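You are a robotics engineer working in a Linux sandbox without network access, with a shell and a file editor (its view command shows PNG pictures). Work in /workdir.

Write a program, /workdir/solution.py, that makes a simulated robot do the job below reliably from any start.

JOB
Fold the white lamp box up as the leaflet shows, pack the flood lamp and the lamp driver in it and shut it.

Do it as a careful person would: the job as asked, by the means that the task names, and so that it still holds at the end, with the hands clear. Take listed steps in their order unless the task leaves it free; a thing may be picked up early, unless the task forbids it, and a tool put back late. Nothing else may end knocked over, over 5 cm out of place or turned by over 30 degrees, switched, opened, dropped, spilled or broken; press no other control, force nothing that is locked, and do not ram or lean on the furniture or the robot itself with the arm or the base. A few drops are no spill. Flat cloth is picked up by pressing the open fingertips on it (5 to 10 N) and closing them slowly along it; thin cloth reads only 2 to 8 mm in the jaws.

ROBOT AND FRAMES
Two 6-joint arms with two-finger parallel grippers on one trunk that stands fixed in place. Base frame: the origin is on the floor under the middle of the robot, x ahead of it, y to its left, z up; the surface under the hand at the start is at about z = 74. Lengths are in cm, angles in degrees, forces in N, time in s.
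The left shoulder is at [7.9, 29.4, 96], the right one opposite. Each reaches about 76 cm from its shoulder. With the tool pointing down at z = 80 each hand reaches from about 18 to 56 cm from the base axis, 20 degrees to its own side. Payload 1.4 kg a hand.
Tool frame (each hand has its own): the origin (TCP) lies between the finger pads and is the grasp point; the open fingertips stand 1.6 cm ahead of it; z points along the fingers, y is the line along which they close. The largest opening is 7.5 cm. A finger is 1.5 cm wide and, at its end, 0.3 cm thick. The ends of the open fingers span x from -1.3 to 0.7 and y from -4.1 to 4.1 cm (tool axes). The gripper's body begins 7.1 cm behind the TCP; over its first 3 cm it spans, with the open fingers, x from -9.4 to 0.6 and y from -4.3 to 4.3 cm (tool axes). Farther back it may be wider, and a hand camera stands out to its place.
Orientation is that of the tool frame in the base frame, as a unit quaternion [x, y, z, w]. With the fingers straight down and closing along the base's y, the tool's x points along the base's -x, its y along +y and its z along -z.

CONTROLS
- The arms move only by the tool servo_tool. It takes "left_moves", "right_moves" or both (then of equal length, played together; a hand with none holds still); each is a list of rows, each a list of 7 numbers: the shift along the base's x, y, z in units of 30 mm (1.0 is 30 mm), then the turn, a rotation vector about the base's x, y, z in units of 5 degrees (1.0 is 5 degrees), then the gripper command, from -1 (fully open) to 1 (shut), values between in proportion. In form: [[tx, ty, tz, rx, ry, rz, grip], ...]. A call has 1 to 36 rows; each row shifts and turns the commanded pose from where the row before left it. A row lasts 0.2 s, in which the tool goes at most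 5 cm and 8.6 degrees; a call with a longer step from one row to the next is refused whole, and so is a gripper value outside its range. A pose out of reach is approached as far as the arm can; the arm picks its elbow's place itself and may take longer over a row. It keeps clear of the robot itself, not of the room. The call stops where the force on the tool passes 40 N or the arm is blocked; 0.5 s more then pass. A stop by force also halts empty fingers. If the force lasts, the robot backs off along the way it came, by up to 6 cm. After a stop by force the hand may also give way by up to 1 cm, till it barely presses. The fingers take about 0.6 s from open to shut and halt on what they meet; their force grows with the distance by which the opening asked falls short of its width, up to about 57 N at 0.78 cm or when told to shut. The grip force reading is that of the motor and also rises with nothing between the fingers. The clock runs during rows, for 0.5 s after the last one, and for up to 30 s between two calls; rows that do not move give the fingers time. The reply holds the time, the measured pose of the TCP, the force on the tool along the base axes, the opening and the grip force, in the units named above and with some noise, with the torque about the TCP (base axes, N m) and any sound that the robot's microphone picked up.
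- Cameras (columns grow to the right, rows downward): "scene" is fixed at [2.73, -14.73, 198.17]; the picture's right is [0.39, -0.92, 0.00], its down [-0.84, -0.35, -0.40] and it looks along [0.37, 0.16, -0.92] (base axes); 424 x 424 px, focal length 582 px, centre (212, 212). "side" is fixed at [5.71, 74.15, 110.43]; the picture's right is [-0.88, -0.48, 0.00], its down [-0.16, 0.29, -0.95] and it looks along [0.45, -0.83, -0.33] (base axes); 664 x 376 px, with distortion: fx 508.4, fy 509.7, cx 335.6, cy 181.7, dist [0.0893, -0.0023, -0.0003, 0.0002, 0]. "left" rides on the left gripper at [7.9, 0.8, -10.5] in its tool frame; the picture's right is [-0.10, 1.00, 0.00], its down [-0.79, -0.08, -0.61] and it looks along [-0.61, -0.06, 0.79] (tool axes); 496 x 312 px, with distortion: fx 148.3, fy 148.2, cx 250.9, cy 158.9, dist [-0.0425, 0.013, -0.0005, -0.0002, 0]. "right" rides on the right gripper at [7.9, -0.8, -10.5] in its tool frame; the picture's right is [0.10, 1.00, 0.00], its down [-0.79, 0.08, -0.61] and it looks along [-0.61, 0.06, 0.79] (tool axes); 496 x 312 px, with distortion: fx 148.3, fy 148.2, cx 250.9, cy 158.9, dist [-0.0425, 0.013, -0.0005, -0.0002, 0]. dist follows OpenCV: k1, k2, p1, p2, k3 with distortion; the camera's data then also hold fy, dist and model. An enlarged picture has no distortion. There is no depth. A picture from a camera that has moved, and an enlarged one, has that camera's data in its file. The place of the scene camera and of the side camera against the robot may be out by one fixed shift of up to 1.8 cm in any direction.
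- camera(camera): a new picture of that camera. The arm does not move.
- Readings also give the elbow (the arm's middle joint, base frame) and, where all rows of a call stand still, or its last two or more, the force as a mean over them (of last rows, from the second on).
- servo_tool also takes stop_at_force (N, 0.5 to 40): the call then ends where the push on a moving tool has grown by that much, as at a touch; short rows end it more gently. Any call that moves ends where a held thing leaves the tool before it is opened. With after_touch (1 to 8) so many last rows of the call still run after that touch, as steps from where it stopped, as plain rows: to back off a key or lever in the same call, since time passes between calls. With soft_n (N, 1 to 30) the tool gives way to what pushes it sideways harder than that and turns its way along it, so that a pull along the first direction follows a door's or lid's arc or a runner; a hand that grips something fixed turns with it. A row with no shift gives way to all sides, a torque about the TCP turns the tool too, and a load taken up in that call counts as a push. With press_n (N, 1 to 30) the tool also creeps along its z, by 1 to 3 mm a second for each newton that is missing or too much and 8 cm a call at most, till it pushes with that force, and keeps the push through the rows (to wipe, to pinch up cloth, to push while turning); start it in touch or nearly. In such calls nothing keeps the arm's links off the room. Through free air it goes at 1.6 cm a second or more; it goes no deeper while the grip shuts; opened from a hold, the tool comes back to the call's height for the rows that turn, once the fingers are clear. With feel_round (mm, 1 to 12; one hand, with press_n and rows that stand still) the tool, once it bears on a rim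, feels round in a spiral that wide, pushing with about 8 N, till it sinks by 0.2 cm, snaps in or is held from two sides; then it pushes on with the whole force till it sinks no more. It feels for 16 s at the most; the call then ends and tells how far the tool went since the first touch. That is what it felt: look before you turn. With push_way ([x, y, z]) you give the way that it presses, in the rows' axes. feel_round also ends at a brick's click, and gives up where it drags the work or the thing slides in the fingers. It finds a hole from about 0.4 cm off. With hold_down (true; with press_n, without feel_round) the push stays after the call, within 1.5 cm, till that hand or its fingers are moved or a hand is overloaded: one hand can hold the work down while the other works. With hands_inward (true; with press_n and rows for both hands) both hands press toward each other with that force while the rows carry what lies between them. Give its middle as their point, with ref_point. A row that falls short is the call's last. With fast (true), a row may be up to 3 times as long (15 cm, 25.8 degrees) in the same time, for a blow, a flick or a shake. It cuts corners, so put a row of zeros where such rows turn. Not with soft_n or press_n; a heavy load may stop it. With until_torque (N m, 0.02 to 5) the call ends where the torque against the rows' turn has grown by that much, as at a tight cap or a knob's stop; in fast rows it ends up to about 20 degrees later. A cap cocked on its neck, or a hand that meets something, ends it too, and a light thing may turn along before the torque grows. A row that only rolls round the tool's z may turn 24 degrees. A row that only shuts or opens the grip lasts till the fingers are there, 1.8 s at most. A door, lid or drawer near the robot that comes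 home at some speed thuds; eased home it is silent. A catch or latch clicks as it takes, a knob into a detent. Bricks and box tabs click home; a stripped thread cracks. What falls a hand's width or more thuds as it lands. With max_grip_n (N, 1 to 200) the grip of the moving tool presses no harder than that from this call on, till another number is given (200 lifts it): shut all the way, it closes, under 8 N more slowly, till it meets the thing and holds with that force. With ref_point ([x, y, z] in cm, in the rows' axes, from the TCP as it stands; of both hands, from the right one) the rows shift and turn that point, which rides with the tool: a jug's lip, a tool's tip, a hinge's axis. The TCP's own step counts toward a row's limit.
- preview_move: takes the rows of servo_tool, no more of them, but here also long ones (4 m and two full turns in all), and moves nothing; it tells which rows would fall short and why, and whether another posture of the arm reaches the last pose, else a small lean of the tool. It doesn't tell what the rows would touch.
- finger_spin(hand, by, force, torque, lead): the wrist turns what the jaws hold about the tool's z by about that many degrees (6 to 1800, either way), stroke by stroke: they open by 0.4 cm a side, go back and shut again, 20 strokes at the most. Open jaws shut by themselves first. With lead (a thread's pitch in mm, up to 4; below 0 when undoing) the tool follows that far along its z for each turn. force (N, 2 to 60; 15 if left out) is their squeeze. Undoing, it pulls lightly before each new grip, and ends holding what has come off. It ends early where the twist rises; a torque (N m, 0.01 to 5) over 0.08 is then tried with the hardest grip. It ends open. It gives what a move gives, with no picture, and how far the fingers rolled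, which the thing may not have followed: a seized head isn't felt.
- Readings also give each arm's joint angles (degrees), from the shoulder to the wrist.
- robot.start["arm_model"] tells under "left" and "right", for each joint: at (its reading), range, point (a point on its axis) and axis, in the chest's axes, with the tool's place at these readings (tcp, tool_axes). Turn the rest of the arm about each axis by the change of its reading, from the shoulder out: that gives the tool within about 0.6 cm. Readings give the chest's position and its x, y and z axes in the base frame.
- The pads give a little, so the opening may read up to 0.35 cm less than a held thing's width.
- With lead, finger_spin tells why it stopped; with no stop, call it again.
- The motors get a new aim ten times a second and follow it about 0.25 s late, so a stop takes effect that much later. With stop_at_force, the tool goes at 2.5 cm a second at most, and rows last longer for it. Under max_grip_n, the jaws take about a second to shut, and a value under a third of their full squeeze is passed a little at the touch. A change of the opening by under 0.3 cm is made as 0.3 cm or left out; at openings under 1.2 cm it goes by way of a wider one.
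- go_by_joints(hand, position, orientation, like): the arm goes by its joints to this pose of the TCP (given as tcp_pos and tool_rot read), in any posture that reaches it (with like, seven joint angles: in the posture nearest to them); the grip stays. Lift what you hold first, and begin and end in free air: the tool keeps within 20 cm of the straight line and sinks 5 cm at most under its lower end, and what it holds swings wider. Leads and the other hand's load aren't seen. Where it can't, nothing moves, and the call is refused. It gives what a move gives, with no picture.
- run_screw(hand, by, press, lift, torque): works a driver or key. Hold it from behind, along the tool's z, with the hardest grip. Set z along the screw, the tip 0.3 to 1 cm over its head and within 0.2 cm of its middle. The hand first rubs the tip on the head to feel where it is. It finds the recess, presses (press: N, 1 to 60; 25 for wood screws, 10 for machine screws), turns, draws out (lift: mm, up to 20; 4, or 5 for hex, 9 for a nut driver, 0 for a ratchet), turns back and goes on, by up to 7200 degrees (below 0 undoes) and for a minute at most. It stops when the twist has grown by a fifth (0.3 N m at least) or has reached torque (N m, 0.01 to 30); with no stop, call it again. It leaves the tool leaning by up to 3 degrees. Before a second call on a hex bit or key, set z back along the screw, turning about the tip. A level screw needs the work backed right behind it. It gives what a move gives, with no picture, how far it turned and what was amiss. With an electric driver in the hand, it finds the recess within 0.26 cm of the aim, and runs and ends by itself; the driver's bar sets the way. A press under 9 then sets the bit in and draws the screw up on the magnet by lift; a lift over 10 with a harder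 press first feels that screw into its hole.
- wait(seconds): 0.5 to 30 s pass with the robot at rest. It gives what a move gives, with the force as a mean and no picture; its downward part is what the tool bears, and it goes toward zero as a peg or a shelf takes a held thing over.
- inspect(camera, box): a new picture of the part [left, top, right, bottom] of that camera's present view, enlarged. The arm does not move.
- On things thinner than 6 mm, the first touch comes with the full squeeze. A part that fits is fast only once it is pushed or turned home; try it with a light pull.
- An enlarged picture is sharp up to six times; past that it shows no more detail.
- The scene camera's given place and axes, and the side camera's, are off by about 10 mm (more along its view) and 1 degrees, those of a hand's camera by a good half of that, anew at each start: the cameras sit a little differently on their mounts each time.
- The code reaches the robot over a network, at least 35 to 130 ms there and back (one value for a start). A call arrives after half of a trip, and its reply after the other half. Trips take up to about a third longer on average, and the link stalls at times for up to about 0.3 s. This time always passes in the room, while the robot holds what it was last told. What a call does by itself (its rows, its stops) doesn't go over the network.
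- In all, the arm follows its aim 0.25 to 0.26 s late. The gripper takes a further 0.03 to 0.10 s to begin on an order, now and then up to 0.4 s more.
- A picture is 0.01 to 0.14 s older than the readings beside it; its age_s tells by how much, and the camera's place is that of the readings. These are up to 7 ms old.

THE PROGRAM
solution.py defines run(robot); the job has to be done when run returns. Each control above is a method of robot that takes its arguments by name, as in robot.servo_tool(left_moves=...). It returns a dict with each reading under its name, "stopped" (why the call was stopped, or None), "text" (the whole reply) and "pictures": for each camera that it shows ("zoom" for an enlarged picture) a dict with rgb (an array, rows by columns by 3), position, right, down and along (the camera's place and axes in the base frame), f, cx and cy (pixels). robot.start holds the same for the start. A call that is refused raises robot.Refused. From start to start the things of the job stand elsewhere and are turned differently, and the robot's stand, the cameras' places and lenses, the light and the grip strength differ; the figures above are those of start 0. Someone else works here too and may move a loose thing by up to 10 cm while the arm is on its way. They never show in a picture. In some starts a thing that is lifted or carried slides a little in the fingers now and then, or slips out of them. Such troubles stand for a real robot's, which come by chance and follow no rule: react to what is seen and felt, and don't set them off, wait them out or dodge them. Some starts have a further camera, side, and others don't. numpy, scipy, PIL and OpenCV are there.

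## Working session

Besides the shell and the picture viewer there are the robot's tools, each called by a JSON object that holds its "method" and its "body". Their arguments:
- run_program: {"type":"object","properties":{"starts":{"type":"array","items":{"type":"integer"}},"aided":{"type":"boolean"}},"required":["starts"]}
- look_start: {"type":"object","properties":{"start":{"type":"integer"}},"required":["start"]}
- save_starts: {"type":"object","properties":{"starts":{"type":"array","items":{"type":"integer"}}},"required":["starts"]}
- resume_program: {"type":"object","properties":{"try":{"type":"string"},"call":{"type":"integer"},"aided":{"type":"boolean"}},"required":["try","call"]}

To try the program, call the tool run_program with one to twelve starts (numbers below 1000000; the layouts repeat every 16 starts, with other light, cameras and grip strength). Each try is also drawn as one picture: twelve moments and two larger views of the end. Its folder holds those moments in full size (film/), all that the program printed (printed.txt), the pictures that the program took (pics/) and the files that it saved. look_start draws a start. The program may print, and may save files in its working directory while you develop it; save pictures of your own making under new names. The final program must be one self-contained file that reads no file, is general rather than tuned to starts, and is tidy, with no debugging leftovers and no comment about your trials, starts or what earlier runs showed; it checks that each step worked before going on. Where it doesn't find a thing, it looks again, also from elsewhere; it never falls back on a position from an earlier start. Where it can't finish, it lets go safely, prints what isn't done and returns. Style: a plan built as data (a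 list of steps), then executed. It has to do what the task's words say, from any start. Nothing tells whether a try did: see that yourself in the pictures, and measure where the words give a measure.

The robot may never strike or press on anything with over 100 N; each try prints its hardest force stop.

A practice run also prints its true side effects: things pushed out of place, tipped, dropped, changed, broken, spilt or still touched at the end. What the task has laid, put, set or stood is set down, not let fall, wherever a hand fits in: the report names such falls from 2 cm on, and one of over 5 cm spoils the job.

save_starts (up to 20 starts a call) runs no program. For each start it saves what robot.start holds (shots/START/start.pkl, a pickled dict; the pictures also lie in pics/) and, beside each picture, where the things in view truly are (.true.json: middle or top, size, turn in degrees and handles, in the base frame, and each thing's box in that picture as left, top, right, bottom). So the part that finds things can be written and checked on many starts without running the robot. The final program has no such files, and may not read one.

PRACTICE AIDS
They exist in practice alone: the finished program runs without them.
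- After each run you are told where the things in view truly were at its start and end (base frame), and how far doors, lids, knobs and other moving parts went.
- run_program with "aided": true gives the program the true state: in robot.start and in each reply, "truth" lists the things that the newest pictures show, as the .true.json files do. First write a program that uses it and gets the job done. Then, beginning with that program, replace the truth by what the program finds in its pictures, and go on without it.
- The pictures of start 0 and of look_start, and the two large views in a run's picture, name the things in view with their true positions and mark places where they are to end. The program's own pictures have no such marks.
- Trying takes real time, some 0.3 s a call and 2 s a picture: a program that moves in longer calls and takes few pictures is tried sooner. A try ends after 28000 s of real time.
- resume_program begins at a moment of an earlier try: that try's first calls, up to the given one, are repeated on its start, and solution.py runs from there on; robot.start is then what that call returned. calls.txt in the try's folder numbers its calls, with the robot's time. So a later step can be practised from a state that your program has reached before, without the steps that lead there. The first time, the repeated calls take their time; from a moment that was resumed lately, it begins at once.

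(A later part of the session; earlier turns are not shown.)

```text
truly, parts that move: white lamp box left inner wall turns from 90 (shut) to 0 (open) degrees: -0 at the start, -0.4 to 101.1 on the way, 86.4 at the end; white lamp box left wall top turns from 90 (shut) to 0 (open) degrees: -0 at the start, -0.3 to 98.3 on the way, 93 at the end; white lamp box left outer wall turns from 90 (shut) to 0 (open) degrees: -0 at the start, -0 to 90.4 on the way, 89.6 at the end; white lamp box left front ear turns from 90 (shut) to 0 (open) degrees: -0 at the start, -24.8 to 172 on the way, 89.5 at the end; white lamp box left back ear turns from 90 (shut) to 0 (open) degrees: 0 at the start, -33 to 165.4 on the way, 89.5 at the end; white lamp box right front ear turns from 90 (shut) to 0 (open) degrees: -0 at the start, -24.8 to 169.1 on the way, 89.5 at the end; white lamp box front wall turns from 90 (shut) to 0 (open) degrees: 0 at the start, 0 to 151.4 on the way, 89.2 at the end; white lamp box right outer wall turns from 90 (shut) to 0 (open) degrees: -0 at the start, -0.1 to 90.5 on the way, 89.6 at the end

start 215: the program ran to its end; ended at 607 s after 319 calls; force stops 1, the hardest at 40 N; side effects: none; picture: runs/070_start215/film.png
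truly, at the start (base frame, cm): white lamp box middle [43.9, 7.1, 74.1], turned 126.0 degrees; flood lamp middle [33.9, 31.2, 75.2], turned -24.0 degrees; white lamp box inside top [43.6, 6.9, 74.2], turned 126.0 degrees; lamp driver middle [35.1, -21.2, 74.9], turned -27.0 degrees; white lamp box left lid wing middle [36.5, -10.6, 74.1], turned to 0.0 degrees (shut 90.0, open 0.0); white lamp box lid middle [30.7, -2.4, 74.1], turned to -0.0 degrees (shut 90.0, open 0.0); white lamp box tuck flap middle [24.4, -6.9, 74.1], turned to -0.0 degrees (shut 90.0, open 0.0); white lamp box right wall top middle [35.1, 19.3, 74.1], turned to -0.0 degrees (shut 90.0, open 0.0); white lamp box right inner wall middle [33.2, 22.0, 74.1], turned to -0.0 degrees (shut 90.0, open 0.0); white lamp box right outer wall middle [37.1, 16.6, 74.1], turned to -0.0 degrees (shut 90.0, open 0.0); white lamp box left back ear middle [43.6, -6.1, 74.1], turned to 0.0 degrees (shut 90.0, open 0.0); white lamp box back wall middle [37.3, 2.3, 74.1], turned to -0.0 degrees (shut 90.0, open 0.0); white lamp box right front ear middle [44.2, 20.4, 74.1], turned to -0.0 degrees (shut 90.0, open 0.0); white lamp box right back ear middle [31.2, 11.0, 74.1], turned to 0.0 degrees (shut 90.0, open 0.0); white lamp box right lid wing middle [24.8, 5.7, 74.1], turned to 0.0 degrees (shut 90.0, open 0.0); white lamp box left outer wall middle [50.8, -2.3, 74.1], turned to -0.0 degrees (shut 90.0, open 0.0)
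truly, at the end (base frame, cm): white lamp box middle [40.3, -0.8, 74.1], turned -91.0 degrees; flood lamp middle [38.9, 1.5, 75.4], turned -2.0 degrees; white lamp box inside top [40.7, -0.8, 74.2], turned -91.0 degrees; lamp driver middle [40.0, -4.1, 75.1], turned 1.0 degrees; white lamp box left wall top middle [40.4, 7.6, 80.3], turned to 90.6 degrees (shut 90.0, open 0.0); white lamp box right wall top middle [40.1, -9.2, 80.3], turned to 91.1 degrees (shut 90.0, open 0.0); white lamp box left front ear middle [37.5, 7.6, 77.1], turned to 89.5 degrees (shut 90.0, open 0.0); white lamp box left outer wall middle [40.4, 7.8, 77.2], turned to 89.6 degrees (shut 90.0, open 0.0); white lamp box left lid wing middle [40.4, 6.9, 77.8], turned to 89.8 degrees (shut 90.0, open 0.0); white lamp box right front ear middle [37.2, -9.1, 77.1], turned to 89.5 degrees (shut 90.0, open 0.0); white lamp box left inner wall middle [40.4, 7.3, 77.3], turned to 88.7 degrees (shut 90.0, open 0.0); white lamp box right outer wall middle [40.1, -9.4, 77.2], turned to 89.6 degrees (shut 90.0, open 0.0); white lamp box right lid wing middle [40.1, -8.6, 77.8], turned to 89.1 degrees (shut 90.0, open 0.0); white lamp box right inner wall middle [40.1, -8.9, 77.3], turned to 88.2 degrees (shut 90.0, open 0.0); white lamp box left back ear middle [43.2, 7.5, 77.0], turned to 89.5 degrees (shut 90.0, open 0.0); white lamp box right back ear middle [42.9, -9.2, 77.0], turned to 89.5 degrees (shut 90.0, open 0.0)
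truly, parts that move: white lamp box left lid wing turns from 90 (shut) to 0 (open) degrees: 0 at the start, -0.2 to 164.3 on the way, 89.8 at the end; white lamp box lid turns from 90 (shut) to 0 (open) degrees: -0 at the start, -3.6 to 91.2 on the way, 91.2 at the end; white lamp box tuck flap turns from 90 (shut) to 0 (open) degrees: -0 at the start, -1.4 to 123.4 on the way, 88.4 at the end; white lamp box right wall top turns from 90 (shut) to 0 (open) degrees: -0 at the start, -0 to 99.6 on the way, 91.1 at the end; white lamp box right inner wall turns from 90 (shut) to 0 (open) degrees: -0 at the start, -0 to 106.4 on the way, 88.2 at the end; white lamp box right outer wall turns from 90 (shut) to 0 (open) degrees: -0 at the start, -0.1 to 90.5 on the way, 89.6 at the end; white lamp box left back ear turns from 90 (shut) to 0 (open) degrees: 0 at the start, -29.4 to 168.8 on the way, 89.5 at the end; white lamp box back wall turns from 90 (shut) to 0 (open) degrees: -0 at the start, -0 to 153.4 on the way, 91.2 at the end

start 216: the program ran to its end; ended at 661 s after 336 calls; force stops 0; side effects: none; picture: runs/070_start216/film.png
truly, at the start (base frame, cm): white lamp box middle [33.7, -17.4, 74.1], turned 57.0 degrees; flood lamp middle [47.3, 19.3, 75.2], turned -116.0 degrees; white lamp box inside top [33.3, -17.2, 74.2], turned 57.0 degrees; lamp driver middle [44.1, -36.4, 74.9], turned 110.0 degrees; red plug middle [37.2, 49.6, 74.6], turned -90.0 degrees; red lead middle [27.9, 51.9, 74.3]; red plug middle [37.2, 54.3, 74.6], turned -90.0 degrees; white lamp box left inner wall middle [23.6, -32.7, 74.1], turned to -0.0 degrees (shut 90.0, open 0.0); white lamp box left wall top middle [25.4, -29.9, 74.1], turned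 to -0.0 degrees (shut 90.0, open 0.0); white lamp box left outer wall middle [27.2, -27.2, 74.1], turned to -0.0 degrees (shut 90.0, open 0.0); white lamp box left front ear middle [34.5, -30.6, 74.1], turned to -0.0 degrees (shut 90.0, open 0.0); white lamp box left back ear middle [21.1, -21.8, 74.1], turned to 0.0 degrees (shut 90.0, open 0.0); white lamp box left lid wing middle [14.5, -16.8, 74.1], turned to 0.0 degrees (shut 90.0, open 0.0); white lamp box front wall middle [40.5, -21.9, 74.1], turned to 0.0 degrees (shut 90.0, open 0.0); white lamp box right lid wing middle [25.5, 0.0, 74.1], turned to 0.0 degrees (shut 90.0, open 0.0)
truly, at the end (base frame, cm): white lamp box middle [38.6, 0.9, 74.1], turned -90.0 degrees; flood lamp middle [38.3, 3.2, 75.4], turned -91.0 degrees; white lamp box inside top [39.0, 0.9, 74.2], turned -90.0 degrees; lamp driver middle [38.9, -2.9, 75.1], turned 179.0 degrees; white lamp box left wall top middle [38.6, 9.3, 80.3], turned to 94.9 degrees (shut 90.0, open 0.0); white lamp box right wall top middle [38.7, -7.5, 80.3], turned to 92.5 degrees (shut 90.0, open 0.0); white lamp box left front ear middle [35.7, 9.2, 77.1], turned to 89.5 degrees (shut 90.0, open 0.0); white lamp box left outer wall middle [38.6, 9.5, 77.2], turned to 89.6 degrees (shut 90.0, open 0.0); white lamp box left lid wing middle [38.6, 8.7, 77.8], turned to 89.4 degrees (shut 90.0, open 0.0); white lamp box left inner wall middle [38.6, 9.0, 77.2], turned to 84.4 degrees (shut 90.0, open 0.0); white lamp box right front ear middle [35.8, -7.5, 77.1], turned to 89.5 degrees (shut 90.0, open 0.0); white lamp box right outer wall middle [38.7, -7.7, 77.2], turned to 89.6 degrees (shut 90.0, open 0.0); white lamp box right lid wing middle [38.7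, -6.9, 77.8], turned to 89.3 degrees (shut 90.0, open 0.0); white lamp box right inner wall middle [38.7, -7.2, 77.3], turned to 86.8 degrees (shut 90.0, open 0.0); white lamp box left back ear middle [41.4, 9.3, 77.0], turned to 89.5 degrees (shut 90.0, open 0.0); white lamp box right back ear middle [41.5, -7.5, 77.0], turned to 89.5 degrees (shut 90.0, open 0.0)
truly, parts that move: white lamp box left inner wall turns from 90 (shut) to 0 (open) degrees: -0 at the start, -0.1 to 110.8 on the way, 84.4 at the end; white lamp box left wall top turns from 90 (shut) to 0 (open) degrees: -0 at the start, -0.2 to 99.8 on the way, 94.9 at the end; white lamp box left outer wall turns from 90 (shut) to 0 (open) degrees: -0 at the start, -0 to 90.5 on the way, 89.6 at the end; white lamp box left front ear turns from 90 (shut) to 0 (open) degrees: -0 at the start, -28.3 to 170.6 on the way, 89.5 at the end; white lamp box left back ear turns from 90 (shut) to 0 (open) degrees: 0 at the start, -28.1 to 167.7 on the way, 89.5 at the end; white lamp box left lid wing turns from 90 (shut) to 0 (open) degrees: 0 at the start, 0 to 163.1 on the way, 89.4 at the end; white lamp box front wall turns from 90 (shut) to 0 (open) degrees: 0 at the start, 0 to 153.5 on the way, 89.2 at the end; white lamp box right lid wing turns from 90 (shut) to 0 (open) degrees: 0 at the start, -0.2 to 162.1 on the way, 89.3 at the end

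start 217: the program ran to its end; ended at 595 s after 302 calls; force stops 0; side effects: none; picture: runs/070_start217/film.png
truly, at the start (base frame, cm): white lamp box middle [35.3, -16.3, 74.1], turned -21.0 degrees; flood lamp middle [30.5, 33.3, 75.2], turned 168.0 degrees; white lamp box inside top [35.4, -15.9, 74.2], turned -21.0 degrees; lamp driver middle [45.9, -33.2, 74.9], turned 118.0 degrees; white lamp box right front ear middle [42.2, -27.6, 74.1], turned to -0.0 degrees (shut 90.0, open 0.0); white lamp box front wall middle [32.3, -23.9, 74.1], turned to 0.0 degrees (shut 90.0, open 0.0); white lamp box right outer wall middle [46.2, -20.6, 74.1], turned to -0.0 degrees (shut 90.0, open 0.0); white lamp box right wall top middle [49.3, -21.8, 74.1], turned to -0.0 degrees (shut 90.0, open 0.0); red plug middle [37.2, 59.6, 74.6], turned -90.0 degrees; white lamp box right inner wall middle [52.3, -23.0, 74.1], turned to -0.0 degrees (shut 90.0, open 0.0); white lamp box left front ear middle [22.5, -19.9, 74.1], turned to -0.0 degrees (shut 90.0, open 0.0); white lamp box right back ear middle [48.1, -12.7, 74.1], turned to 0.0 degrees (shut 90.0, open 0.0); white lamp box back wall middle [38.3, -8.6, 74.1], turned to -0.0 degrees (shut 90.0, open 0.0); red plug middle [37.2, 64.3, 74.6], turned -90.0 degrees; white lamp box left outer wall middle [24.4, -12.0, 74.1], turned to -0.0 degrees (shut 90.0, open 0.0); red lead middle [27.9, 61.9, 74.3]
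truly, at the end (base frame, cm): white lamp box middle [40.4, 1.2, 74.1], turned -92.0 degrees; flood lamp middle [40.1, 3.6, 75.4], turned 87.0 degrees; white lamp box inside top [40.8, 1.2, 74.2], turned -92.0 degrees; lamp driver middle [39.8, -2.4, 75.1], turned 177.0 degrees; white lamp box left wall top middle [40.8, 9.6, 80.3], turned to 94.9 degrees (shut 90.0, open 0.0); white lamp box left front ear middle [37.9, 9.7, 77.1], turned to 89.5 degrees (shut 90.0, open 0.0); white lamp box right wall top middle [40.1, -7.2, 80.3], turned to 88.2 degrees (shut 90.0, open 0.0); white lamp box left outer wall middle [40.8, 9.8, 77.2], turned to 89.6 degrees (shut 90.0, open 0.0); white lamp box left lid wing middle [40.8, 9.0, 77.8], turned to 89.3 degrees (shut 90.0, open 0.0); white lamp box left inner wall middle [40.8, 9.3, 77.2], turned to 84.4 degrees (shut 90.0, open 0.0); white lamp box right front ear middle [37.2, -7.0, 77.1], turned to 89.5 degrees (shut 90.0, open 0.0); white lamp box right outer wall middle [40.1, -7.4, 77.2], turned to 89.6 degrees (shut 90.0, open 0.0); white lamp box right lid wing middle [40.1, -6.6, 77.8], turned to 89.5 degrees (shut 90.0, open 0.0); white lamp box right inner wall middle [40.1, -6.9, 77.3], turned to 91.1 degrees (shut 90.0, open 0.0); white lamp box left back ear middle [43.6, 9.4, 77.0], turned to 89.5 degrees (shut 90.0, open 0.0); white lamp box right back ear middle [42.9, -7.3, 77.0], turned to 89.5 degrees (shut 90.0, open 0.0)
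truly, parts that move: white lamp box right front ear turns from 90 (shut) to 0 (open) degrees: -0 at the start, -29.2 to 169.9 on the way, 89.5 at the end; white lamp box front wall turns from 90 (shut) to 0 (open) degrees: 0 at the start, 0 to 153.6 on the way, 89.2 at the end; white lamp box right outer wall turns from 90 (shut) to 0 (open) degrees: -0 at the start, -0.1 to 91 on the way, 89.6 at the end; white lamp box right wall top turns from 90 (shut) to 0 (open) degrees: -0 at the start, -0 to 91.1 on the way, 88.2 at the end; white lamp box right inner wall turns from 90 (shut) to 0 (open) degrees: -0 at the start, -0 to 106.5 on the way, 91.1 at the end; white lamp box left front ear turns from 90 (shut) to 0 (open) degrees: -0 at the start, -29.2 to 172 on the way, 89.5 at the end; white lamp box right back ear turns from 90 (shut) to 0 (open) degrees: 0 at the start, -28.2 to 155.7 on the way, 89.5 at the end; white lamp box back wall turns from 90 (shut) to 0 (open) degrees: -0 at the start, -0 to 153.2 on the way, 91.2 at the end

start 218: the program ran to its end; ended at 649 s after 321 calls; force stops 1, the hardest at 40 N; side effects: none; picture: runs/070_start218/film.png
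truly, at the start (base frame, cm): white lamp box middle [24.9, -7.2, 74.1], turned -111.0 degrees; flood lamp middle [37.7, 33.8, 75.2], turned 85.0 degrees; white lamp box inside top [25.3, -7.3, 74.2], turned -111.0 degrees; lamp driver middle [44.5, -26.8, 74.9], turned 81.0 degrees; white lamp box left inner wall middle [31.5, 9.9, 74.1], turned to -0.0 degrees (shut 90.0, open 0.0); white lamp box left wall top middle [30.3, 6.8, 74.1], turned to -0.0 degrees (shut 90.0, open 0.0); white lamp box right lid wing middle [36.5, -22.5, 74.1], turned to 0.0 degrees (shut 90.0, open 0.0); white lamp box right back ear middle [28.5, -20.0, 74.1], turned to 0.0 degrees (shut 90.0, open 0.0); white lamp box left outer wall middle [29.1, 3.7, 74.1], turned to -0.0 degrees (shut 90.0, open 0.0); white lamp box lid middle [40.1, -13.1, 74.1], turned to -0.0 degrees (shut 90.0, open 0.0); white lamp box back wall middle [32.5, -10.2, 74.1], turned to -0.0 degrees (shut 90.0, open 0.0); white lamp box left back ear middle [36.2, -0.2, 74.1], turned to 0.0 degrees (shut 90.0, open 0.0); white lamp box left front ear middle [21.2, 5.6, 74.1], turned to -0.0 degrees (shut 90.0, open 0.0); white lamp box tuck flap middle [47.3, -15.9, 74.1], turned to -0.0 degrees (shut 90.0, open 0.0); white lamp box right outer wall middle [20.6, -18.1, 74.1], turned to -0.0 degrees (shut 90.0, open 0.0); white lamp box right wall top middle [19.4, -21.2, 74.1], turned to -0.0 degrees (shut 90.0, open 0.0)
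truly, at the end (base frame, cm): white lamp box middle [40.2, -0.2, 74.1], turned -88.0 degrees; flood lamp middle [40.0, 2.4, 75.4], turned 91.0 degrees; white lamp box inside top [40.6, -0.2, 74.2], turned -88.0 degrees; lamp driver middle [40.1, -3.7, 75.1], turned 1.0 degrees; white lamp box right wall top middle [40.5, -8.6, 80.3], turned to 90.8 degrees (shut 90.0, open 0.0); white lamp box left wall top middle [39.8, 8.2, 80.3], turned to 92.1 degrees (shut 90.0, open 0.0); white lamp box right outer wall middle [40.5, -8.8, 77.2], turned to 89.6 degrees (shut 90.0, open 0.0); white lamp box right lid wing middle [40.5, -8.0, 77.8], turned to 89.7 degrees (shut 90.0, open 0.0); white lamp box right inner wall middle [40.5, -8.3, 77.3], turned to 88.5 degrees (shut 90.0, open 0.0); white lamp box left front ear middle [36.9, 8.0, 77.1], turned to 89.4 degrees (shut 90.0, open 0.0); white lamp box left outer wall middle [39.8, 8.4, 77.2], turned to 89.6 degrees (shut 90.0, open 0.0); white lamp box left lid wing middle [39.9, 7.6, 77.8], turned to 89.1 degrees (shut 90.0, open 0.0); white lamp box left inner wall middle [39.8, 7.9, 77.3], turned to 87.2 degrees (shut 90.0, open 0.0); white lamp box right back ear middle [43.3, -8.4, 77.0], turned to 89.5 degrees (shut 90.0, open 0.0); white lamp box left back ear middle [42.6, 8.3, 77.0], turned to 89.5 degrees (shut 90.0, open 0.0); white lamp box lid middle [40.1, -0.2, 80.1], turned to 91.2 degrees (shut 90.0, open 0.0)
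truly, parts that move: white lamp box left inner wall turns from 90 (shut) to 0 (open) degrees: -0 at the start, -0.1 to 106.5 on the way, 87.2 at the end; white lamp box left wall top turns from 90 (shut) to 0 (open) degrees: -0 at the start, -0 to 93.6 on the way, 92.1 at the end; white lamp box right lid wing turns from 90 (shut) to 0 (open) degrees: 0 at the start, -0.8 to 163.7 on the way, 89.7 at the end; white lamp box right back ear turns from 90 (shut) to 0 (open) degrees: 0 at the start, -28.4 to 156.3 on the way, 89.5 at the end; white lamp box left outer wall turns from 90 (shut) to 0 (open) degrees: -0 at the start, -0.1 to 90.4 on the way, 89.6 at the end; white lamp box lid turns from 90 (shut) to 0 (open) degrees: -0 at the start, -2.8 to 91.2 on the way, 91.2 at the end; white lamp box back wall turns from 90 (shut) to 0 (open) degrees: -0 at the start, -0.2 to 153.2 on the way, 91.1 at the end; white lamp box left back ear turns from 90 (shut) to 0 (open) degrees: 0 at the start, -28.4 to 168.9 on the way, 89.5 at the end

start 219: the program ran to its end; ended at 622 s after 324 calls; force stops 1, the hardest at 40 N; side effects: none; picture: runs/070_start219/film.png
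truly, at the start (base frame, cm): white lamp box middle [35.3, 7.7, 74.1], turned -58.0 degrees; flood lamp middle [22.6, 35.9, 75.2], turned 154.0 degrees; white lamp box inside top [35.6, 7.9, 74.2], turned -58.0 degrees; lamp driver middle [29.8, -20.9, 74.9], turned -42.0 degrees; white lamp box right front ear middle [34.2, -5.6, 74.1], turned to -0.0 degrees (shut 90.0, open 0.0); white lamp box left inner wall middle [25.5, 23.1, 74.1], turned to -0.0 degrees (shut 90.0, open 0.0); white lamp box left wall top middle [27.2, 20.3, 74.1], turned to -0.0 degrees (shut 90.0, open 0.0); white lamp box left back ear middle [36.4, 20.9, 74.1], turned to 0.0 degrees (shut 90.0, open 0.0); white lamp box left outer wall middle [29.0, 17.5, 74.1], turned to -0.0 degrees (shut 90.0, open 0.0); white lamp box right outer wall middle [41.6, -2.2, 74.1], turned to -0.0 degrees (shut 90.0, open 0.0); white lamp box right wall top middle [43.4, -5.0, 74.1], turned to -0.0 degrees (shut 90.0, open 0.0); white lamp box front wall middle [28.4, 3.3, 74.1], turned to 0.0 degrees (shut 90.0, open 0.0); white lamp box left lid wing middle [43.7, 24.9, 74.1], turned to 0.0 degrees (shut 90.0, open 0.0); white lamp box right inner wall middle [45.1, -7.8, 74.1], turned to -0.0 degrees (shut 90.0, open 0.0); white lamp box left front ear middle [22.8, 12.3, 74.1], turned to -0.0 degrees (shut 90.0, open 0.0); white lamp box back wall middle [42.2, 12.1, 74.1], turned to -0.0 degrees (shut 90.0, open 0.0)
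truly, at the end (base frame, cm): white lamp box middle [40.3, 1.2, 74.1], turned -96.0 degrees; flood lamp middle [39.9, 3.9, 75.4], turned 171.0 degrees; white lamp box inside top [40.7, 1.2, 74.2], turned -96.0 degrees; lamp driver middle [39.9, -2.3, 75.1], turned -6.0 degrees; white lamp box left wall top middle [41.2, 9.6, 80.3], turned to 90.4 degrees (shut 90.0, open 0.0); white lamp box left front ear middle [38.3, 9.9, 77.1], turned to 89.4 degrees (shut 90.0, open 0.0); white lamp box left outer wall middle [41.2, 9.8, 77.2], turned to 89.6 degrees (shut 90.0, open 0.0); white lamp box left lid wing middle [41.1, 9.0, 77.8], turned to 89.1 degrees (shut 90.0, open 0.0); white lamp box right wall top middle [39.4, -7.1, 80.3], turned to 89.2 degrees (shut 90.0, open 0.0); white lamp box left inner wall middle [41.2, 9.3, 77.3], turned to 89.0 degrees (shut 90.0, open 0.0); white lamp box left back ear middle [44.0, 9.2, 77.0], turned to 89.5 degrees (shut 90.0, open 0.0); white lamp box right front ear middle [36.5, -6.8, 77.1], turned to 89.4 degrees (shut 90.0, open 0.0); white lamp box right outer wall middle [39.3, -7.3, 77.2], turned to 89.6 degrees (shut 90.0, open 0.0); white lamp box right lid wing middle [39.4, -6.5, 77.8], turned to 89.1 degrees (shut 90.0, open 0.0); white lamp box right inner wall middle [39.4, -6.8, 77.3], turned to 90.2 degrees (shut 90.0, open 0.0); white lamp box right back ear middle [42.2, -7.4, 77.0], turned to 89.5 degrees (shut 90.0, open 0.0)
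truly, parts that move: white lamp box right front ear turns from 90 (shut) to 0 (open) degrees: -0 at the start, -24.8 to 166.9 on the way, 89.4 at the end; white lamp box left inner wall turns from 90 (shut) to 0 (open) degrees: -0 at the start, -0 to 106.7 on the way, 89 at the end; white lamp box left wall top turns from 90 (shut) to 0 (open) degrees: -0 at the start, -0.1 to 100 on the way, 90.4 at the end; white lamp box left back ear turns from 90 (shut) to 0 (open) degrees: 0 at the start, -29.2 to 172 on the way, 89.5 at the end; white lamp box left outer wall turns from 90 (shut) to 0 (open) degrees: -0 at the start, -0 to 90.5 on the way, 89.6 at the end; white lamp box right outer wall turns from 90 (shut) to 0 (open) degrees: -0 at the start, -0.1 to 90.5 on the way, 89.6 at the end; white lamp box right wall top turns from 90 (shut) to 0 (open) degrees: -0 at the start, -0.1 to 91 on the way, 89.2 at the end; white lamp box front wall turns from 90 (shut) to 0 (open) degrees: 0 at the start, 0 to 151.4 on the way, 89.2 at the end

start 220: the program ran to its end; ended at 611 s after 323 calls; force stops 0; side effects: none; picture: runs/070_start220/film.png
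truly, at the start (base frame, cm): white lamp box middle [27.2, -3.7, 74.1], turned -135.0 degrees; flood lamp middle [20.9, 25.4, 75.2], turned -16.0 degrees; white lamp box inside top [27.5, -4.0, 74.2], turned -135.0 degrees; lamp driver middle [24.5, -43.1, 74.9], turned 148.0 degrees; white lamp box right lid wing middle [31.8, -22.3, 74.1], turned to 0.0 degrees (shut 90.0, open 0.0); white lamp box front wall middle [21.4, 2.0, 74.1], turned to 0.0 degrees (shut 90.0, open 0.0); white lamp box left front ear middle [28.9, 9.5, 74.1], turned to -0.0 degrees (shut 90.0, open 0.0); white lamp box left outer wall middle [35.4, 4.6, 74.1], turned to -0.0 degrees (shut 90.0, open 0.0); white lamp box right back ear middle [25.5, -16.9, 74.1], turned to 0.0 degrees (shut 90.0, open 0.0); white lamp box left wall top middle [37.8, 7.0, 74.1], turned to -0.0 degrees (shut 90.0, open 0.0); white lamp box lid middle [38.8, -15.1, 74.1], turned to -0.0 degrees (shut 90.0, open 0.0); white lamp box back wall middle [33.1, -9.5, 74.1], turned to -0.0 degrees (shut 90.0, open 0.0); white lamp box left inner wall middle [40.1, 9.3, 74.1], turned to -0.0 degrees (shut 90.0, open 0.0); white lamp box left back ear middle [40.4, -1.8, 74.1], turned to 0.0 degrees (shut 90.0, open 0.0); white lamp box tuck flap middle [44.3, -20.6, 74.1], turned to -0.0 degrees (shut 90.0, open 0.0); white lamp box right front ear middle [14.1, -5.6, 74.1], turned to -0.0 degrees (shut 90.0, open 0.0)
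truly, at the end (base frame, cm): white lamp box middle [39.5, -0.1, 74.1], turned -90.0 degrees; flood lamp middle [39.2, 2.2, 75.4], turned -3.0 degrees; white lamp box inside top [39.9, -0.1, 74.2], turned -90.0 degrees; lamp driver middle [39.3, -3.7, 75.1], turned -178.0 degrees; white lamp box right wall top middle [39.4, -8.5, 80.3], turned to 93.3 degrees (shut 90.0, open 0.0); white lamp box left wall top middle [39.5, 8.3, 80.3], turned to 94.9 degrees (shut 90.0, open 0.0); white lamp box right front ear middle [36.5, -8.4, 77.1], turned to 89.5 degrees (shut 90.0, open 0.0); white lamp box left front ear middle [36.6, 8.3, 77.1], turned to 89.5 degrees (shut 90.0, open 0.0); white lamp box right outer wall middle [39.4, -8.7, 77.2], turned to 89.6 degrees (shut 90.0, open 0.0); white lamp box right lid wing middle [39.4, -7.8, 77.8], turned to 91.8 degrees (shut 90.0, open 0.0); white lamp box left outer wall middle [39.5, 8.5, 77.2], turned to 89.6 degrees (shut 90.0, open 0.0); white lamp box right inner wall middle [39.4, -8.2, 77.2], turned to 86.0 degrees (shut 90.0, open 0.0); white lamp box left lid wing middle [39.5, 7.7, 77.8], turned to 89.1 degrees (shut 90.0, open 0.0); white lamp box left inner wall middle [39.5, 8.0, 77.2], turned to 84.4 degrees (shut 90.0, open 0.0); white lamp box right back ear middle [42.2, -8.5, 77.0], turned to 89.5 degrees (shut 90.0, open 0.0); white lamp box left back ear middle [42.3, 8.3, 77.0], turned to 89.5 degrees (shut 90.0, open 0.0)
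truly, parts that move: white lamp box right lid wing turns from 90 (shut) to 0 (open) degrees: 0 at the start, -1.2 to 164.8 on the way, 91.8 at the end; white lamp box front wall turns from 90 (shut) to 0 (open) degrees: 0 at the start, 0 to 149.2 on the way, 89.2 at the end; white lamp box left front ear turns from 90 (shut) to 0 (open) degrees: -0 at the start, -18.5 to 161.2 on the way, 89.5 at the end; white lamp box left outer wall turns from 90 (shut) to 0 (open) degrees: -0 at the start, -0.1 to 90.4 on the way, 89.6 at the end; white lamp box right back ear turns from 90 (shut) to 0 (open) degrees: 0 at the start, -30 to 152.7 on the way, 89.5 at the end; white lamp box left wall top turns from 90 (shut) to 0 (open) degrees: -0 at the start, -0.1 to 100.5 on the way, 94.9 at the end; white lamp box lid turns from 90 (shut) to 0 (open) degrees: -0 at the start, -3 to 91.2 on the way, 91.2 at the end; white lamp box back wall turns from 90 (shut) to 0 (open) degrees: -0 at the start, -0 to 153.5 on the way, 91.2 at the end

start 221: the program ran to its end; ended at 610 s after 310 calls; force stops 0; side effects: none; picture: runs/070_start221/film.png
truly, at the start (base frame, cm): white lamp box middle [43.1, -17.1, 74.1], turned -166.0 degrees; flood lamp middle [36.1, 21.7, 75.2], turned 57.0 degrees; white lamp box inside top [43.2, -17.5, 74.2], turned -166.0 degrees; lamp driver middle [56.2, -45.1, 74.9], turned -107.0 degrees; white lamp box right back ear middle [34.8, -27.4, 74.1], turned to 0.0 degrees (shut 90.0, open 0.0); white lamp box right lid wing middle [37.3, -35.4, 74.1], turned to 0.0 degrees (shut 90.0, open 0.0); white lamp box back wall middle [45.1, -25.1, 74.1], turned to -0.0 degrees (shut 90.0, open 0.0); white lamp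 box right outer wall middle [31.8, -19.9, 74.1], turned to -0.0 degrees (shut 90.0, open 0.0); white lamp box lid middle [47.1, -32.9, 74.1], turned to -0.0 degrees (shut 90.0, open 0.0); white lamp box right wall top middle [28.6, -20.7, 74.1], turned to -0.0 degrees (shut 90.0, open 0.0); white lamp box right inner wall middle [25.4, -21.5, 74.1], turned to -0.0 degrees (shut 90.0, open 0.0); white lamp box tuck flap middle [48.9, -40.4, 74.1], turned to -0.0 degrees (shut 90.0, open 0.0); white lamp box right front ear middle [30.9, -11.8, 74.1], turned to -0.0 degrees (shut 90.0, open 0.0); white lamp box left back ear middle [55.3, -22.3, 74.1], turned to 0.0 degrees (shut 90.0, open 0.0); white lamp box front wall middle [41.2, -9.2, 74.1], turned to 0.0 degrees (shut 90.0, open 0.0); white lamp box left lid wing middle [56.8, -30.6, 74.1], turned to 0.0 degrees (shut 90.0, open 0.0)
truly, at the end (base frame, cm): white lamp box middle [40.5, -0.9, 74.1], turned -91.0 degrees; flood lamp middle [39.9, 1.3, 75.4], turned 87.0 degrees; white lamp box inside top [40.9, -0.9, 74.2], turned -91.0 degrees; lamp driver middle [40.3, -4.4, 75.1], turned 179.0 degrees; white lamp box right wall top middle [40.4, -9.2, 80.3], turned to 94.0 degrees (shut 90.0, open 0.0); white lamp box left wall top middle [40.6, 7.5, 80.3], turned to 90.8 degrees (shut 90.0, open 0.0); white lamp box right front ear middle [37.5, -9.2, 77.1], turned to 89.5 degrees (shut 90.0, open 0.0); white lamp box right outer wall middle [40.4, -9.5, 77.2], turned to 89.6 degrees (shut 90.0, open 0.0); white lamp box right lid wing middle [40.4, -8.6, 77.8], turned to 89.1 degrees (shut 90.0, open 0.0); white lamp box right inner wall middle [40.4, -8.9, 77.2], turned to 85.3 degrees (shut 90.0,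 open 0.0); white lamp box left front ear middle [37.7, 7.5, 77.1], turned to 89.5 degrees (shut 90.0, open 0.0); white lamp box left outer wall middle [40.6, 7.7, 77.2], turned to 89.6 degrees (shut 90.0, open 0.0); white lamp box left lid wing middle [40.6, 6.9, 77.8], turned to 90.0 degrees (shut 90.0, open 0.0); white lamp box left inner wall middle [40.6, 7.2, 77.3], turned to 88.5 degrees (shut 90.0, open 0.0); white lamp box right back ear middle [43.2, -9.3, 77.0], turned to 89.5 degrees (shut 90.0, open 0.0); white lamp box left back ear middle [43.5, 7.5, 77.0], turned to 89.5 degrees (shut 90.0, open 0.0)
truly, parts that move: white lamp box right back ear turns from 90 (shut) to 0 (open) degrees: 0 at the start, -34.2 to 154.6 on the way, 89.5 at the end; white lamp box right lid wing turns from 90 (shut) to 0 (open) degrees: 0 at the start, -0.5 to 162.2 on the way, 89.1 at the end; white lamp box back wall turns from 90 (shut) to 0 (open) degrees: -0 at the start, -0 to 154.5 on the way, 91.2 at the end; white lamp box right outer wall turns from 90 (shut) to 0 (open) degrees: -0 at the start, -0.1 to 90.8 on the way, 89.6 at the end; white lamp box lid turns from 90 (shut) to 0 (open) degrees: -0 at the start, -3.8 to 91.2 on the way, 91.2 at the end; white lamp box right wall top turns from 90 (shut) to 0 (open) degrees: -0 at the start, -0.1 to 96.3 on the way, 94 at the end; white lamp box right inner wall turns from 90 (shut) to 0 (open) degrees: -0 at the start, -0 to 107.6 on the way, 85.3 at the end; white lamp box tuck flap turns from 90 (shut) to 0 (open) degrees: -0 at the start, -1.7 to 124.5 on the way, 88.4 at the end

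start 222: the program ran to its end; ended at 631 s after 322 calls; force stops 1, the hardest at 40 N; side effects: none; picture: runs/070_start222/film.png
truly, at the start (base frame, cm): white lamp box middle [36.7, -0.6, 74.1], turned -124.0 degrees; flood lamp middle [47.8, 21.9, 75.2], turned 70.0 degrees; white lamp box inside top [37.0, -0.8, 74.2], turned -124.0 degrees; lamp driver middle [35.5, -28.2, 74.9], turned 165.0 degrees; white lamp box right inner wall middle [26.5, -15.8, 74.1], turned to -0.0 degrees (shut 90.0, open 0.0); white lamp box right wall top middle [28.3, -13.1, 74.1], turned to -0.0 degrees (shut 90.0, open 0.0); white lamp box right outer wall middle [30.2, -10.3, 74.1], turned to -0.0 degrees (shut 90.0, open 0.0); red plug middle [42.2, 64.6, 74.6], turned -90.0 degrees; red lead middle [32.9, 66.9, 74.3]; white lamp box right back ear middle [37.5, -13.9, 74.1], turned to 0.0 degrees (shut 90.0, open 0.0); white lamp box right front ear middle [24.1, -4.9, 74.1], turned to -0.0 degrees (shut 90.0, open 0.0); red plug middle [42.2, 69.3, 74.6], turned -90.0 degrees; white lamp box right lid wing middle [44.7, -18.1, 74.1], turned to 0.0 degrees (shut 90.0, open 0.0); white lamp box back wall middle [43.5, -5.2, 74.1], turned to -0.0 degrees (shut 90.0, open 0.0); white lamp box front wall middle [29.9, 3.9, 74.1], turned to 0.0 degrees (shut 90.0, open 0.0); white lamp box lid middle [50.2, -9.7, 74.1], turned to -0.0 degrees (shut 90.0, open 0.0)
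truly, at the end (base frame, cm): white lamp box middle [38.8, -1.1, 74.1], turned -92.0 degrees; flood lamp middle [39.0, 1.3, 75.4], turned 86.0 degrees; white lamp box inside top [39.2, -1.1, 74.2], turned -92.0 degrees; lamp driver middle [38.3, -4.6, 75.1], turned 179.0 degrees; white lamp box left wall top middle [39.1, 7.3, 80.3], turned to 90.5 degrees (shut 90.0, open 0.0); white lamp box right wall top middle [38.6, -9.4, 80.3], turned to 89.7 degrees (shut 90.0, open 0.0); white lamp box left front ear middle [36.2, 7.4, 77.1], turned to 89.5 degrees (shut 90.0, open 0.0); white lamp box right front ear middle [35.7, -9.3, 77.1], turned to 89.5 degrees (shut 90.0, open 0.0); white lamp box left outer wall middle [39.1, 7.5, 77.2], turned to 89.6 degrees (shut 90.0, open 0.0); white lamp box right outer wall middle [38.6, -9.7, 77.2], turned to 89.6 degrees (shut 90.0, open 0.0); white lamp box left lid wing middle [39.1, 6.7, 77.8], turned to 89.5 degrees (shut 90.0, open 0.0); white lamp box left inner wall middle [39.1, 7.0, 77.3], turned to 88.8 degrees (shut 90.0, open 0.0); white lamp box right lid wing middle [38.6, -8.9, 77.8], turned to 89.1 degrees (shut 90.0, open 0.0); white lamp box right inner wall middle [38.6, -9.2, 77.3], turned to 89.6 degrees (shut 90.0, open 0.0); white lamp box left back ear middle [41.9, 7.2, 77.0], turned to 89.5 degrees (shut 90.0, open 0.0); white lamp box right back ear middle [41.4, -9.5, 77.0], turned to 89.5 degrees (shut 90.0, open 0.0)
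truly, parts that move: white lamp box right inner wall turns from 90 (shut) to 0 (open) degrees: -0 at the start, -0.1 to 111 on the way, 89.6 at the end; white lamp box right wall top turns from 90 (shut) to 0 (open) degrees: -0 at the start, -0.1 to 91.4 on the way, 89.7 at the end; white lamp box right outer wall turns from 90 (shut) to 0 (open) degrees: -0 at the start, -0.1 to 90.5 on the way, 89.6 at the end; white lamp box right back ear turns from 90 (shut) to 0 (open) degrees: 0 at the start, -32.4 to 151.1 on the way, 89.5 at the end; white lamp box right front ear turns from 90 (shut) to 0 (open) degrees: -0 at the start, -27.6 to 171.9 on the way, 89.5 at the end; white lamp box right lid wing turns from 90 (shut) to 0 (open) degrees: 0 at the start, -1.4 to 162 on the way, 89.1 at the end; white lamp box back wall turns from 90 (shut) to 0 (open) degrees: -0 at the start, -0 to 154.1 on the way, 91.1 at the end; white lamp box front wall turns from 90 (shut) to 0 (open) degrees: 0 at the start, 0 to 153.3 on the way, 89.3 at the end

start 223: the program ran to its end; ended at 599 s after 313 calls; force stops 1, the hardest at 40 N; side effects: none; picture: runs/070_start223/film.png
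truly, at the start (base frame, cm): white lamp box middle [36.9, -1.8, 74.1], turned -116.0 degrees; flood lamp middle [42.6, 28.4, 75.2], turned -130.0 degrees; white lamp box inside top [37.3, -1.9, 74.2], turned -116.0 degrees; lamp driver middle [55.9, -32.1, 74.9], turned -120.0 degrees; red plug middle [37.2, 49.6, 74.6], turned -90.0 degrees; red plug middle [37.2, 54.3, 74.6], turned -90.0 degrees; red lead middle [27.9, 51.9, 74.3]; white lamp box right outer wall middle [31.7, -12.2, 74.1], turned to -0.0 degrees (shut 90.0, open 0.0); white lamp box right wall top middle [30.2, -15.2, 74.1], turned to -0.0 degrees (shut 90.0, open 0.0); white lamp box right inner wall middle [28.8, -18.1, 74.1], turned to -0.0 degrees (shut 90.0, open 0.0); white lamp box right front ear middle [25.0, -7.7, 74.1], turned to -0.0 degrees (shut 90.0, open 0.0); white lamp box right back ear middle [39.4, -14.8, 74.1], turned to 0.0 degrees (shut 90.0, open 0.0); white lamp box front wall middle [29.6, 1.9, 74.1], turned to 0.0 degrees (shut 90.0, open 0.0); white lamp box back wall middle [44.3, -5.4, 74.1], turned to -0.0 degrees (shut 90.0, open 0.0); white lamp box right lid wing middle [47.1, -18.1, 74.1], turned to 0.0 degrees (shut 90.0, open 0.0); white lamp box lid middle [51.5, -9.0, 74.1], turned to -0.0 degrees (shut 90.0, open 0.0)
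truly, at the end (base frame, cm): white lamp box middle [38.0, 0.2, 74.1], turned -92.0 degrees; flood lamp middle [37.5, 2.4, 75.4], turned -92.0 degrees; white lamp box inside top [38.4, 0.2, 74.2], turned -92.0 degrees; lamp driver middle [38.1, -3.5, 75.1], turned 179.0 degrees; white lamp box left wall top middle [38.3, 8.6, 80.3], turned to 94.8 degrees (shut 90.0, open 0.0); white lamp box right wall top middle [37.8, -8.2, 80.3], turned to 92.4 degrees (shut 90.0, open 0.0); white lamp box left front ear middle [35.4, 8.6, 77.1], turned to 89.5 degrees (shut 90.0, open 0.0); white lamp box right front ear middle [34.9, -8.1, 77.1], turned to 89.5 degrees (shut 90.0, open 0.0); white lamp box left outer wall middle [38.3, 8.8, 77.2], turned to 89.6 degrees (shut 90.0, open 0.0); white lamp box right outer wall middle [37.8, -8.4, 77.2], turned to 89.6 degrees (shut 90.0, open 0.0); white lamp box left lid wing middle [38.3, 7.9, 77.8], turned to 90.7 degrees (shut 90.0, open 0.0); white lamp box left inner wall middle [38.3, 8.3, 77.2], turned to 84.6 degrees (shut 90.0, open 0.0); white lamp box right lid wing middle [37.8, -7.6, 77.8], turned to 89.1 degrees (shut 90.0, open 0.0); white lamp box right inner wall middle [37.8, -7.9, 77.3], turned to 86.9 degrees (shut 90.0, open 0.0); white lamp box left back ear middle [41.1, 8.5, 77.0], turned to 89.5 degrees (shut 90.0, open 0.0); white lamp box right back ear middle [40.6, -8.2, 77.0], turned to 89.5 degrees (shut 90.0, open 0.0)
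truly, parts that move: white lamp box right outer wall turns from 90 (shut) to 0 (open) degrees: -0 at the start, -0.1 to 90.4 on the way, 89.6 at the end; white lamp box right wall top turns from 90 (shut) to 0 (open) degrees: -0 at the start, -0.1 to 94.3 on the way, 92.4 at the end; white lamp box right inner wall turns from 90 (shut) to 0 (open) degrees: -0 at the start, -0 to 106.8 on the way, 86.9 at the end; white lamp box right front ear turns from 90 (shut) to 0 (open) degrees: -0 at the start, -27.5 to 165 on the way, 89.5 at the end; white lamp box right back ear turns from 90 (shut) to 0 (open) degrees: 0 at the start, -29.4 to 149.3 on the way, 89.5 at the end; white lamp box front wall turns from 90 (shut) to 0 (open) degrees: 0 at the start, 0 to 153.2 on the way, 89.2 at the end; white lamp box back wall turns from 90 (shut) to 0 (open) degrees: -0 at the start, -0 to 153.4 on the way, 91.2 at the end; white lamp box right lid wing turns from 90 (shut) to 0 (open) degrees: 0 at the start, 0 to 156.1 on the way, 89.1 at the end
```

```bash
cd /workdir; cat > /tmp/ov.sh <<'EOF'
for d in /workdir/runs/$1_*; do echo "== $(basename $d): $(grep -E 'FAILED|ALL DONE|CRASH' $d/log.txt | cut -c1-100)"; grep ' DO ' $d/log.txt | awk '{printf "%s ", $3}'; echo; done
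EOF
sh /tmp/ov.sh 070; grep -h 'TEXT stopped' runs/070_*/log.txt | grep -v 'left the tool' | cut -c1-200
```

```text
== 070_start212: 331:670s ALL DONE box 39.9 0.7 0 t0 front=89 back=91 lid=91 tuck=88 lfe=90 lbe=90 lw=89 lo=90 lt=95 
0 2 3 3 4 5 6 7 8 9 10 11 12 13 14 15 16 17 18 18 19 22 23 24 25 27 28 29 30 31 32 
== 070_start213: 305:609s ALL DONE box 39.4 0.8 -2 t0 front=89 back=91 lid=91 tuck=88 lfe=90 lbe=90 lw=89 lo=90 lt=92
0 1 3 4 5 6 7 8 9 10 11 12 13 14 15 16 17 18 22 23 24 25 27 28 29 30 31 32 
== 070_start214: 301:597s ALL DONE box 40.4 0.8 -1 t0 front=89 back=91 lid=91 tuck=88 lfe=90 lbe=90 lw=89 lo=90 lt=93
0 2 3 4 5 6 7 8 9 10 11 12 13 14 15 16 17 18 22 23 24 25 27 28 29 30 31 32 
== 070_start215: 319:607s ALL DONE box 40.3 -0.8 -1 t0 front=89 back=91 lid=91 tuck=88 lfe=90 lbe=90 lw=90 lo=90 lt=9
0 1 2 3 4 5 6 7 8 9 10 11 12 13 14 15 16 17 18 22 23 24 25 27 28 29 30 31 32 
== 070_start216: 336:660s ALL DONE box 38.6 0.9 0 t0 front=89 back=91 lid=91 tuck=88 lfe=90 lbe=90 lw=89 lo=90 lt=95 
0 2 3 3 4 5 6 7 8 9 10 11 12 13 14 15 16 17 18 22 23 24 25 27 27 27 28 29 30 31 32 
== 070_start217: 302:594s ALL DONE box 40.4 1.2 -2 t0 front=89 back=91 lid=91 tuck=88 lfe=90 lbe=90 lw=89 lo=90 lt=95
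0 1 3 4 5 6 7 8 9 10 11 12 13 14 15 16 17 18 22 23 24 25 27 28 29 30 31 32 
== 070_start218: 321:649s ALL DONE box 40.2 -0.2 2 t0 front=89 back=91 lid=91 tuck=88 lfe=89 lbe=90 lw=89 lo=90 lt=92
0 1 3 3 3 4 5 6 7 8 9 10 11 12 13 14 15 16 17 18 22 23 24 25 27 28 29 30 31 32 
== 070_start219: 324:622s ALL DONE box 40.3 1.2 -6 t0 front=89 back=91 lid=91 tuck=88 lfe=89 lbe=90 lw=89 lo=90 lt=90
0 1 2 3 4 4 5 6 7 8 9 10 11 12 13 14 15 16 17 18 22 23 24 25 27 28 29 30 31 32 
== 070_start220: 323:611s ALL DONE box 39.5 -0.1 0 t0 front=89 back=91 lid=91 tuck=88 lfe=90 lbe=90 lw=89 lo=90 lt=95
0 1 2 3 4 5 6 7 8 9 10 11 12 13 14 15 16 17 18 22 23 24 25 27 28 29 30 31 32 
== 070_start221: 310:610s ALL DONE box 40.5 -0.9 -1 t0 front=89 back=91 lid=91 tuck=88 lfe=90 lbe=90 lw=90 lo=90 lt=9
0 1 2 3 4 5 6 7 8 9 10 11 12 13 14 15 16 17 18 22 23 24 25 27 28 29 30 31 32 
== 070_start222: 322:631s ALL DONE box 38.8 -1.1 -2 t0 front=89 back=91 lid=91 tuck=88 lfe=90 lbe=90 lw=90 lo=90 lt=9
0 1 2 3 4 4 5 6 7 8 9 10 11 12 13 14 15 16 17 18 22 23 24 25 27 28 29 30 31 32 
== 070_start223: 313:599s ALL DONE box 38.0 0.2 -2 t0 front=89 back=91 lid=91 tuck=88 lfe=90 lbe=90 lw=91 lo=90 lt=95
0 2 3 4 5 6 7 8 9 10 11 12 13 14 15 16 17 18 22 23 24 25 27 28 29 30 31 32 
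217:458s   TEXT stopped in row 3 (right hand): the force on the tool passed its limit at 40 N (the readings are from after the stop); the commanded pose is now the measured one
144:308s   TEXT stopped in row 3 (left hand): the force on the tool passed its limit at 40 N (the readings are from after the stop); the commanded pose is now the measured one
191:399s   TEXT stopped in row 3 (right hand): the force on the tool passed its limit at 40 N (the readings are from after the stop); the commanded pose is now the measured one
48:47s   TEXT stopped in row 9 (left hand): the force on the tool passed its limit at 40 N (the readings are from after the stop); the commanded pose is now the measured one
164:350s   TEXT stopped in row 3 (left hand): the force on the tool passed its limit at 40 N (the readings are from after the stop); the commanded pose is now the measured one
166:329s   TEXT stopped in row 3 (left hand): the force on the tool passed its limit at 40 N (the readings are from after the stop); the commanded pose is now the measured one
64:82s   TEXT stopped in row 4 (left hand): the force on the tool passed its limit at 40 N (the readings are from after the stop); the commanded pose is now the measured one
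154:307s   TEXT stopped in row 3 (left hand): the force on the tool passed its limit at 40 N (the readings are from after the stop); the commanded pose is now the measured one
```

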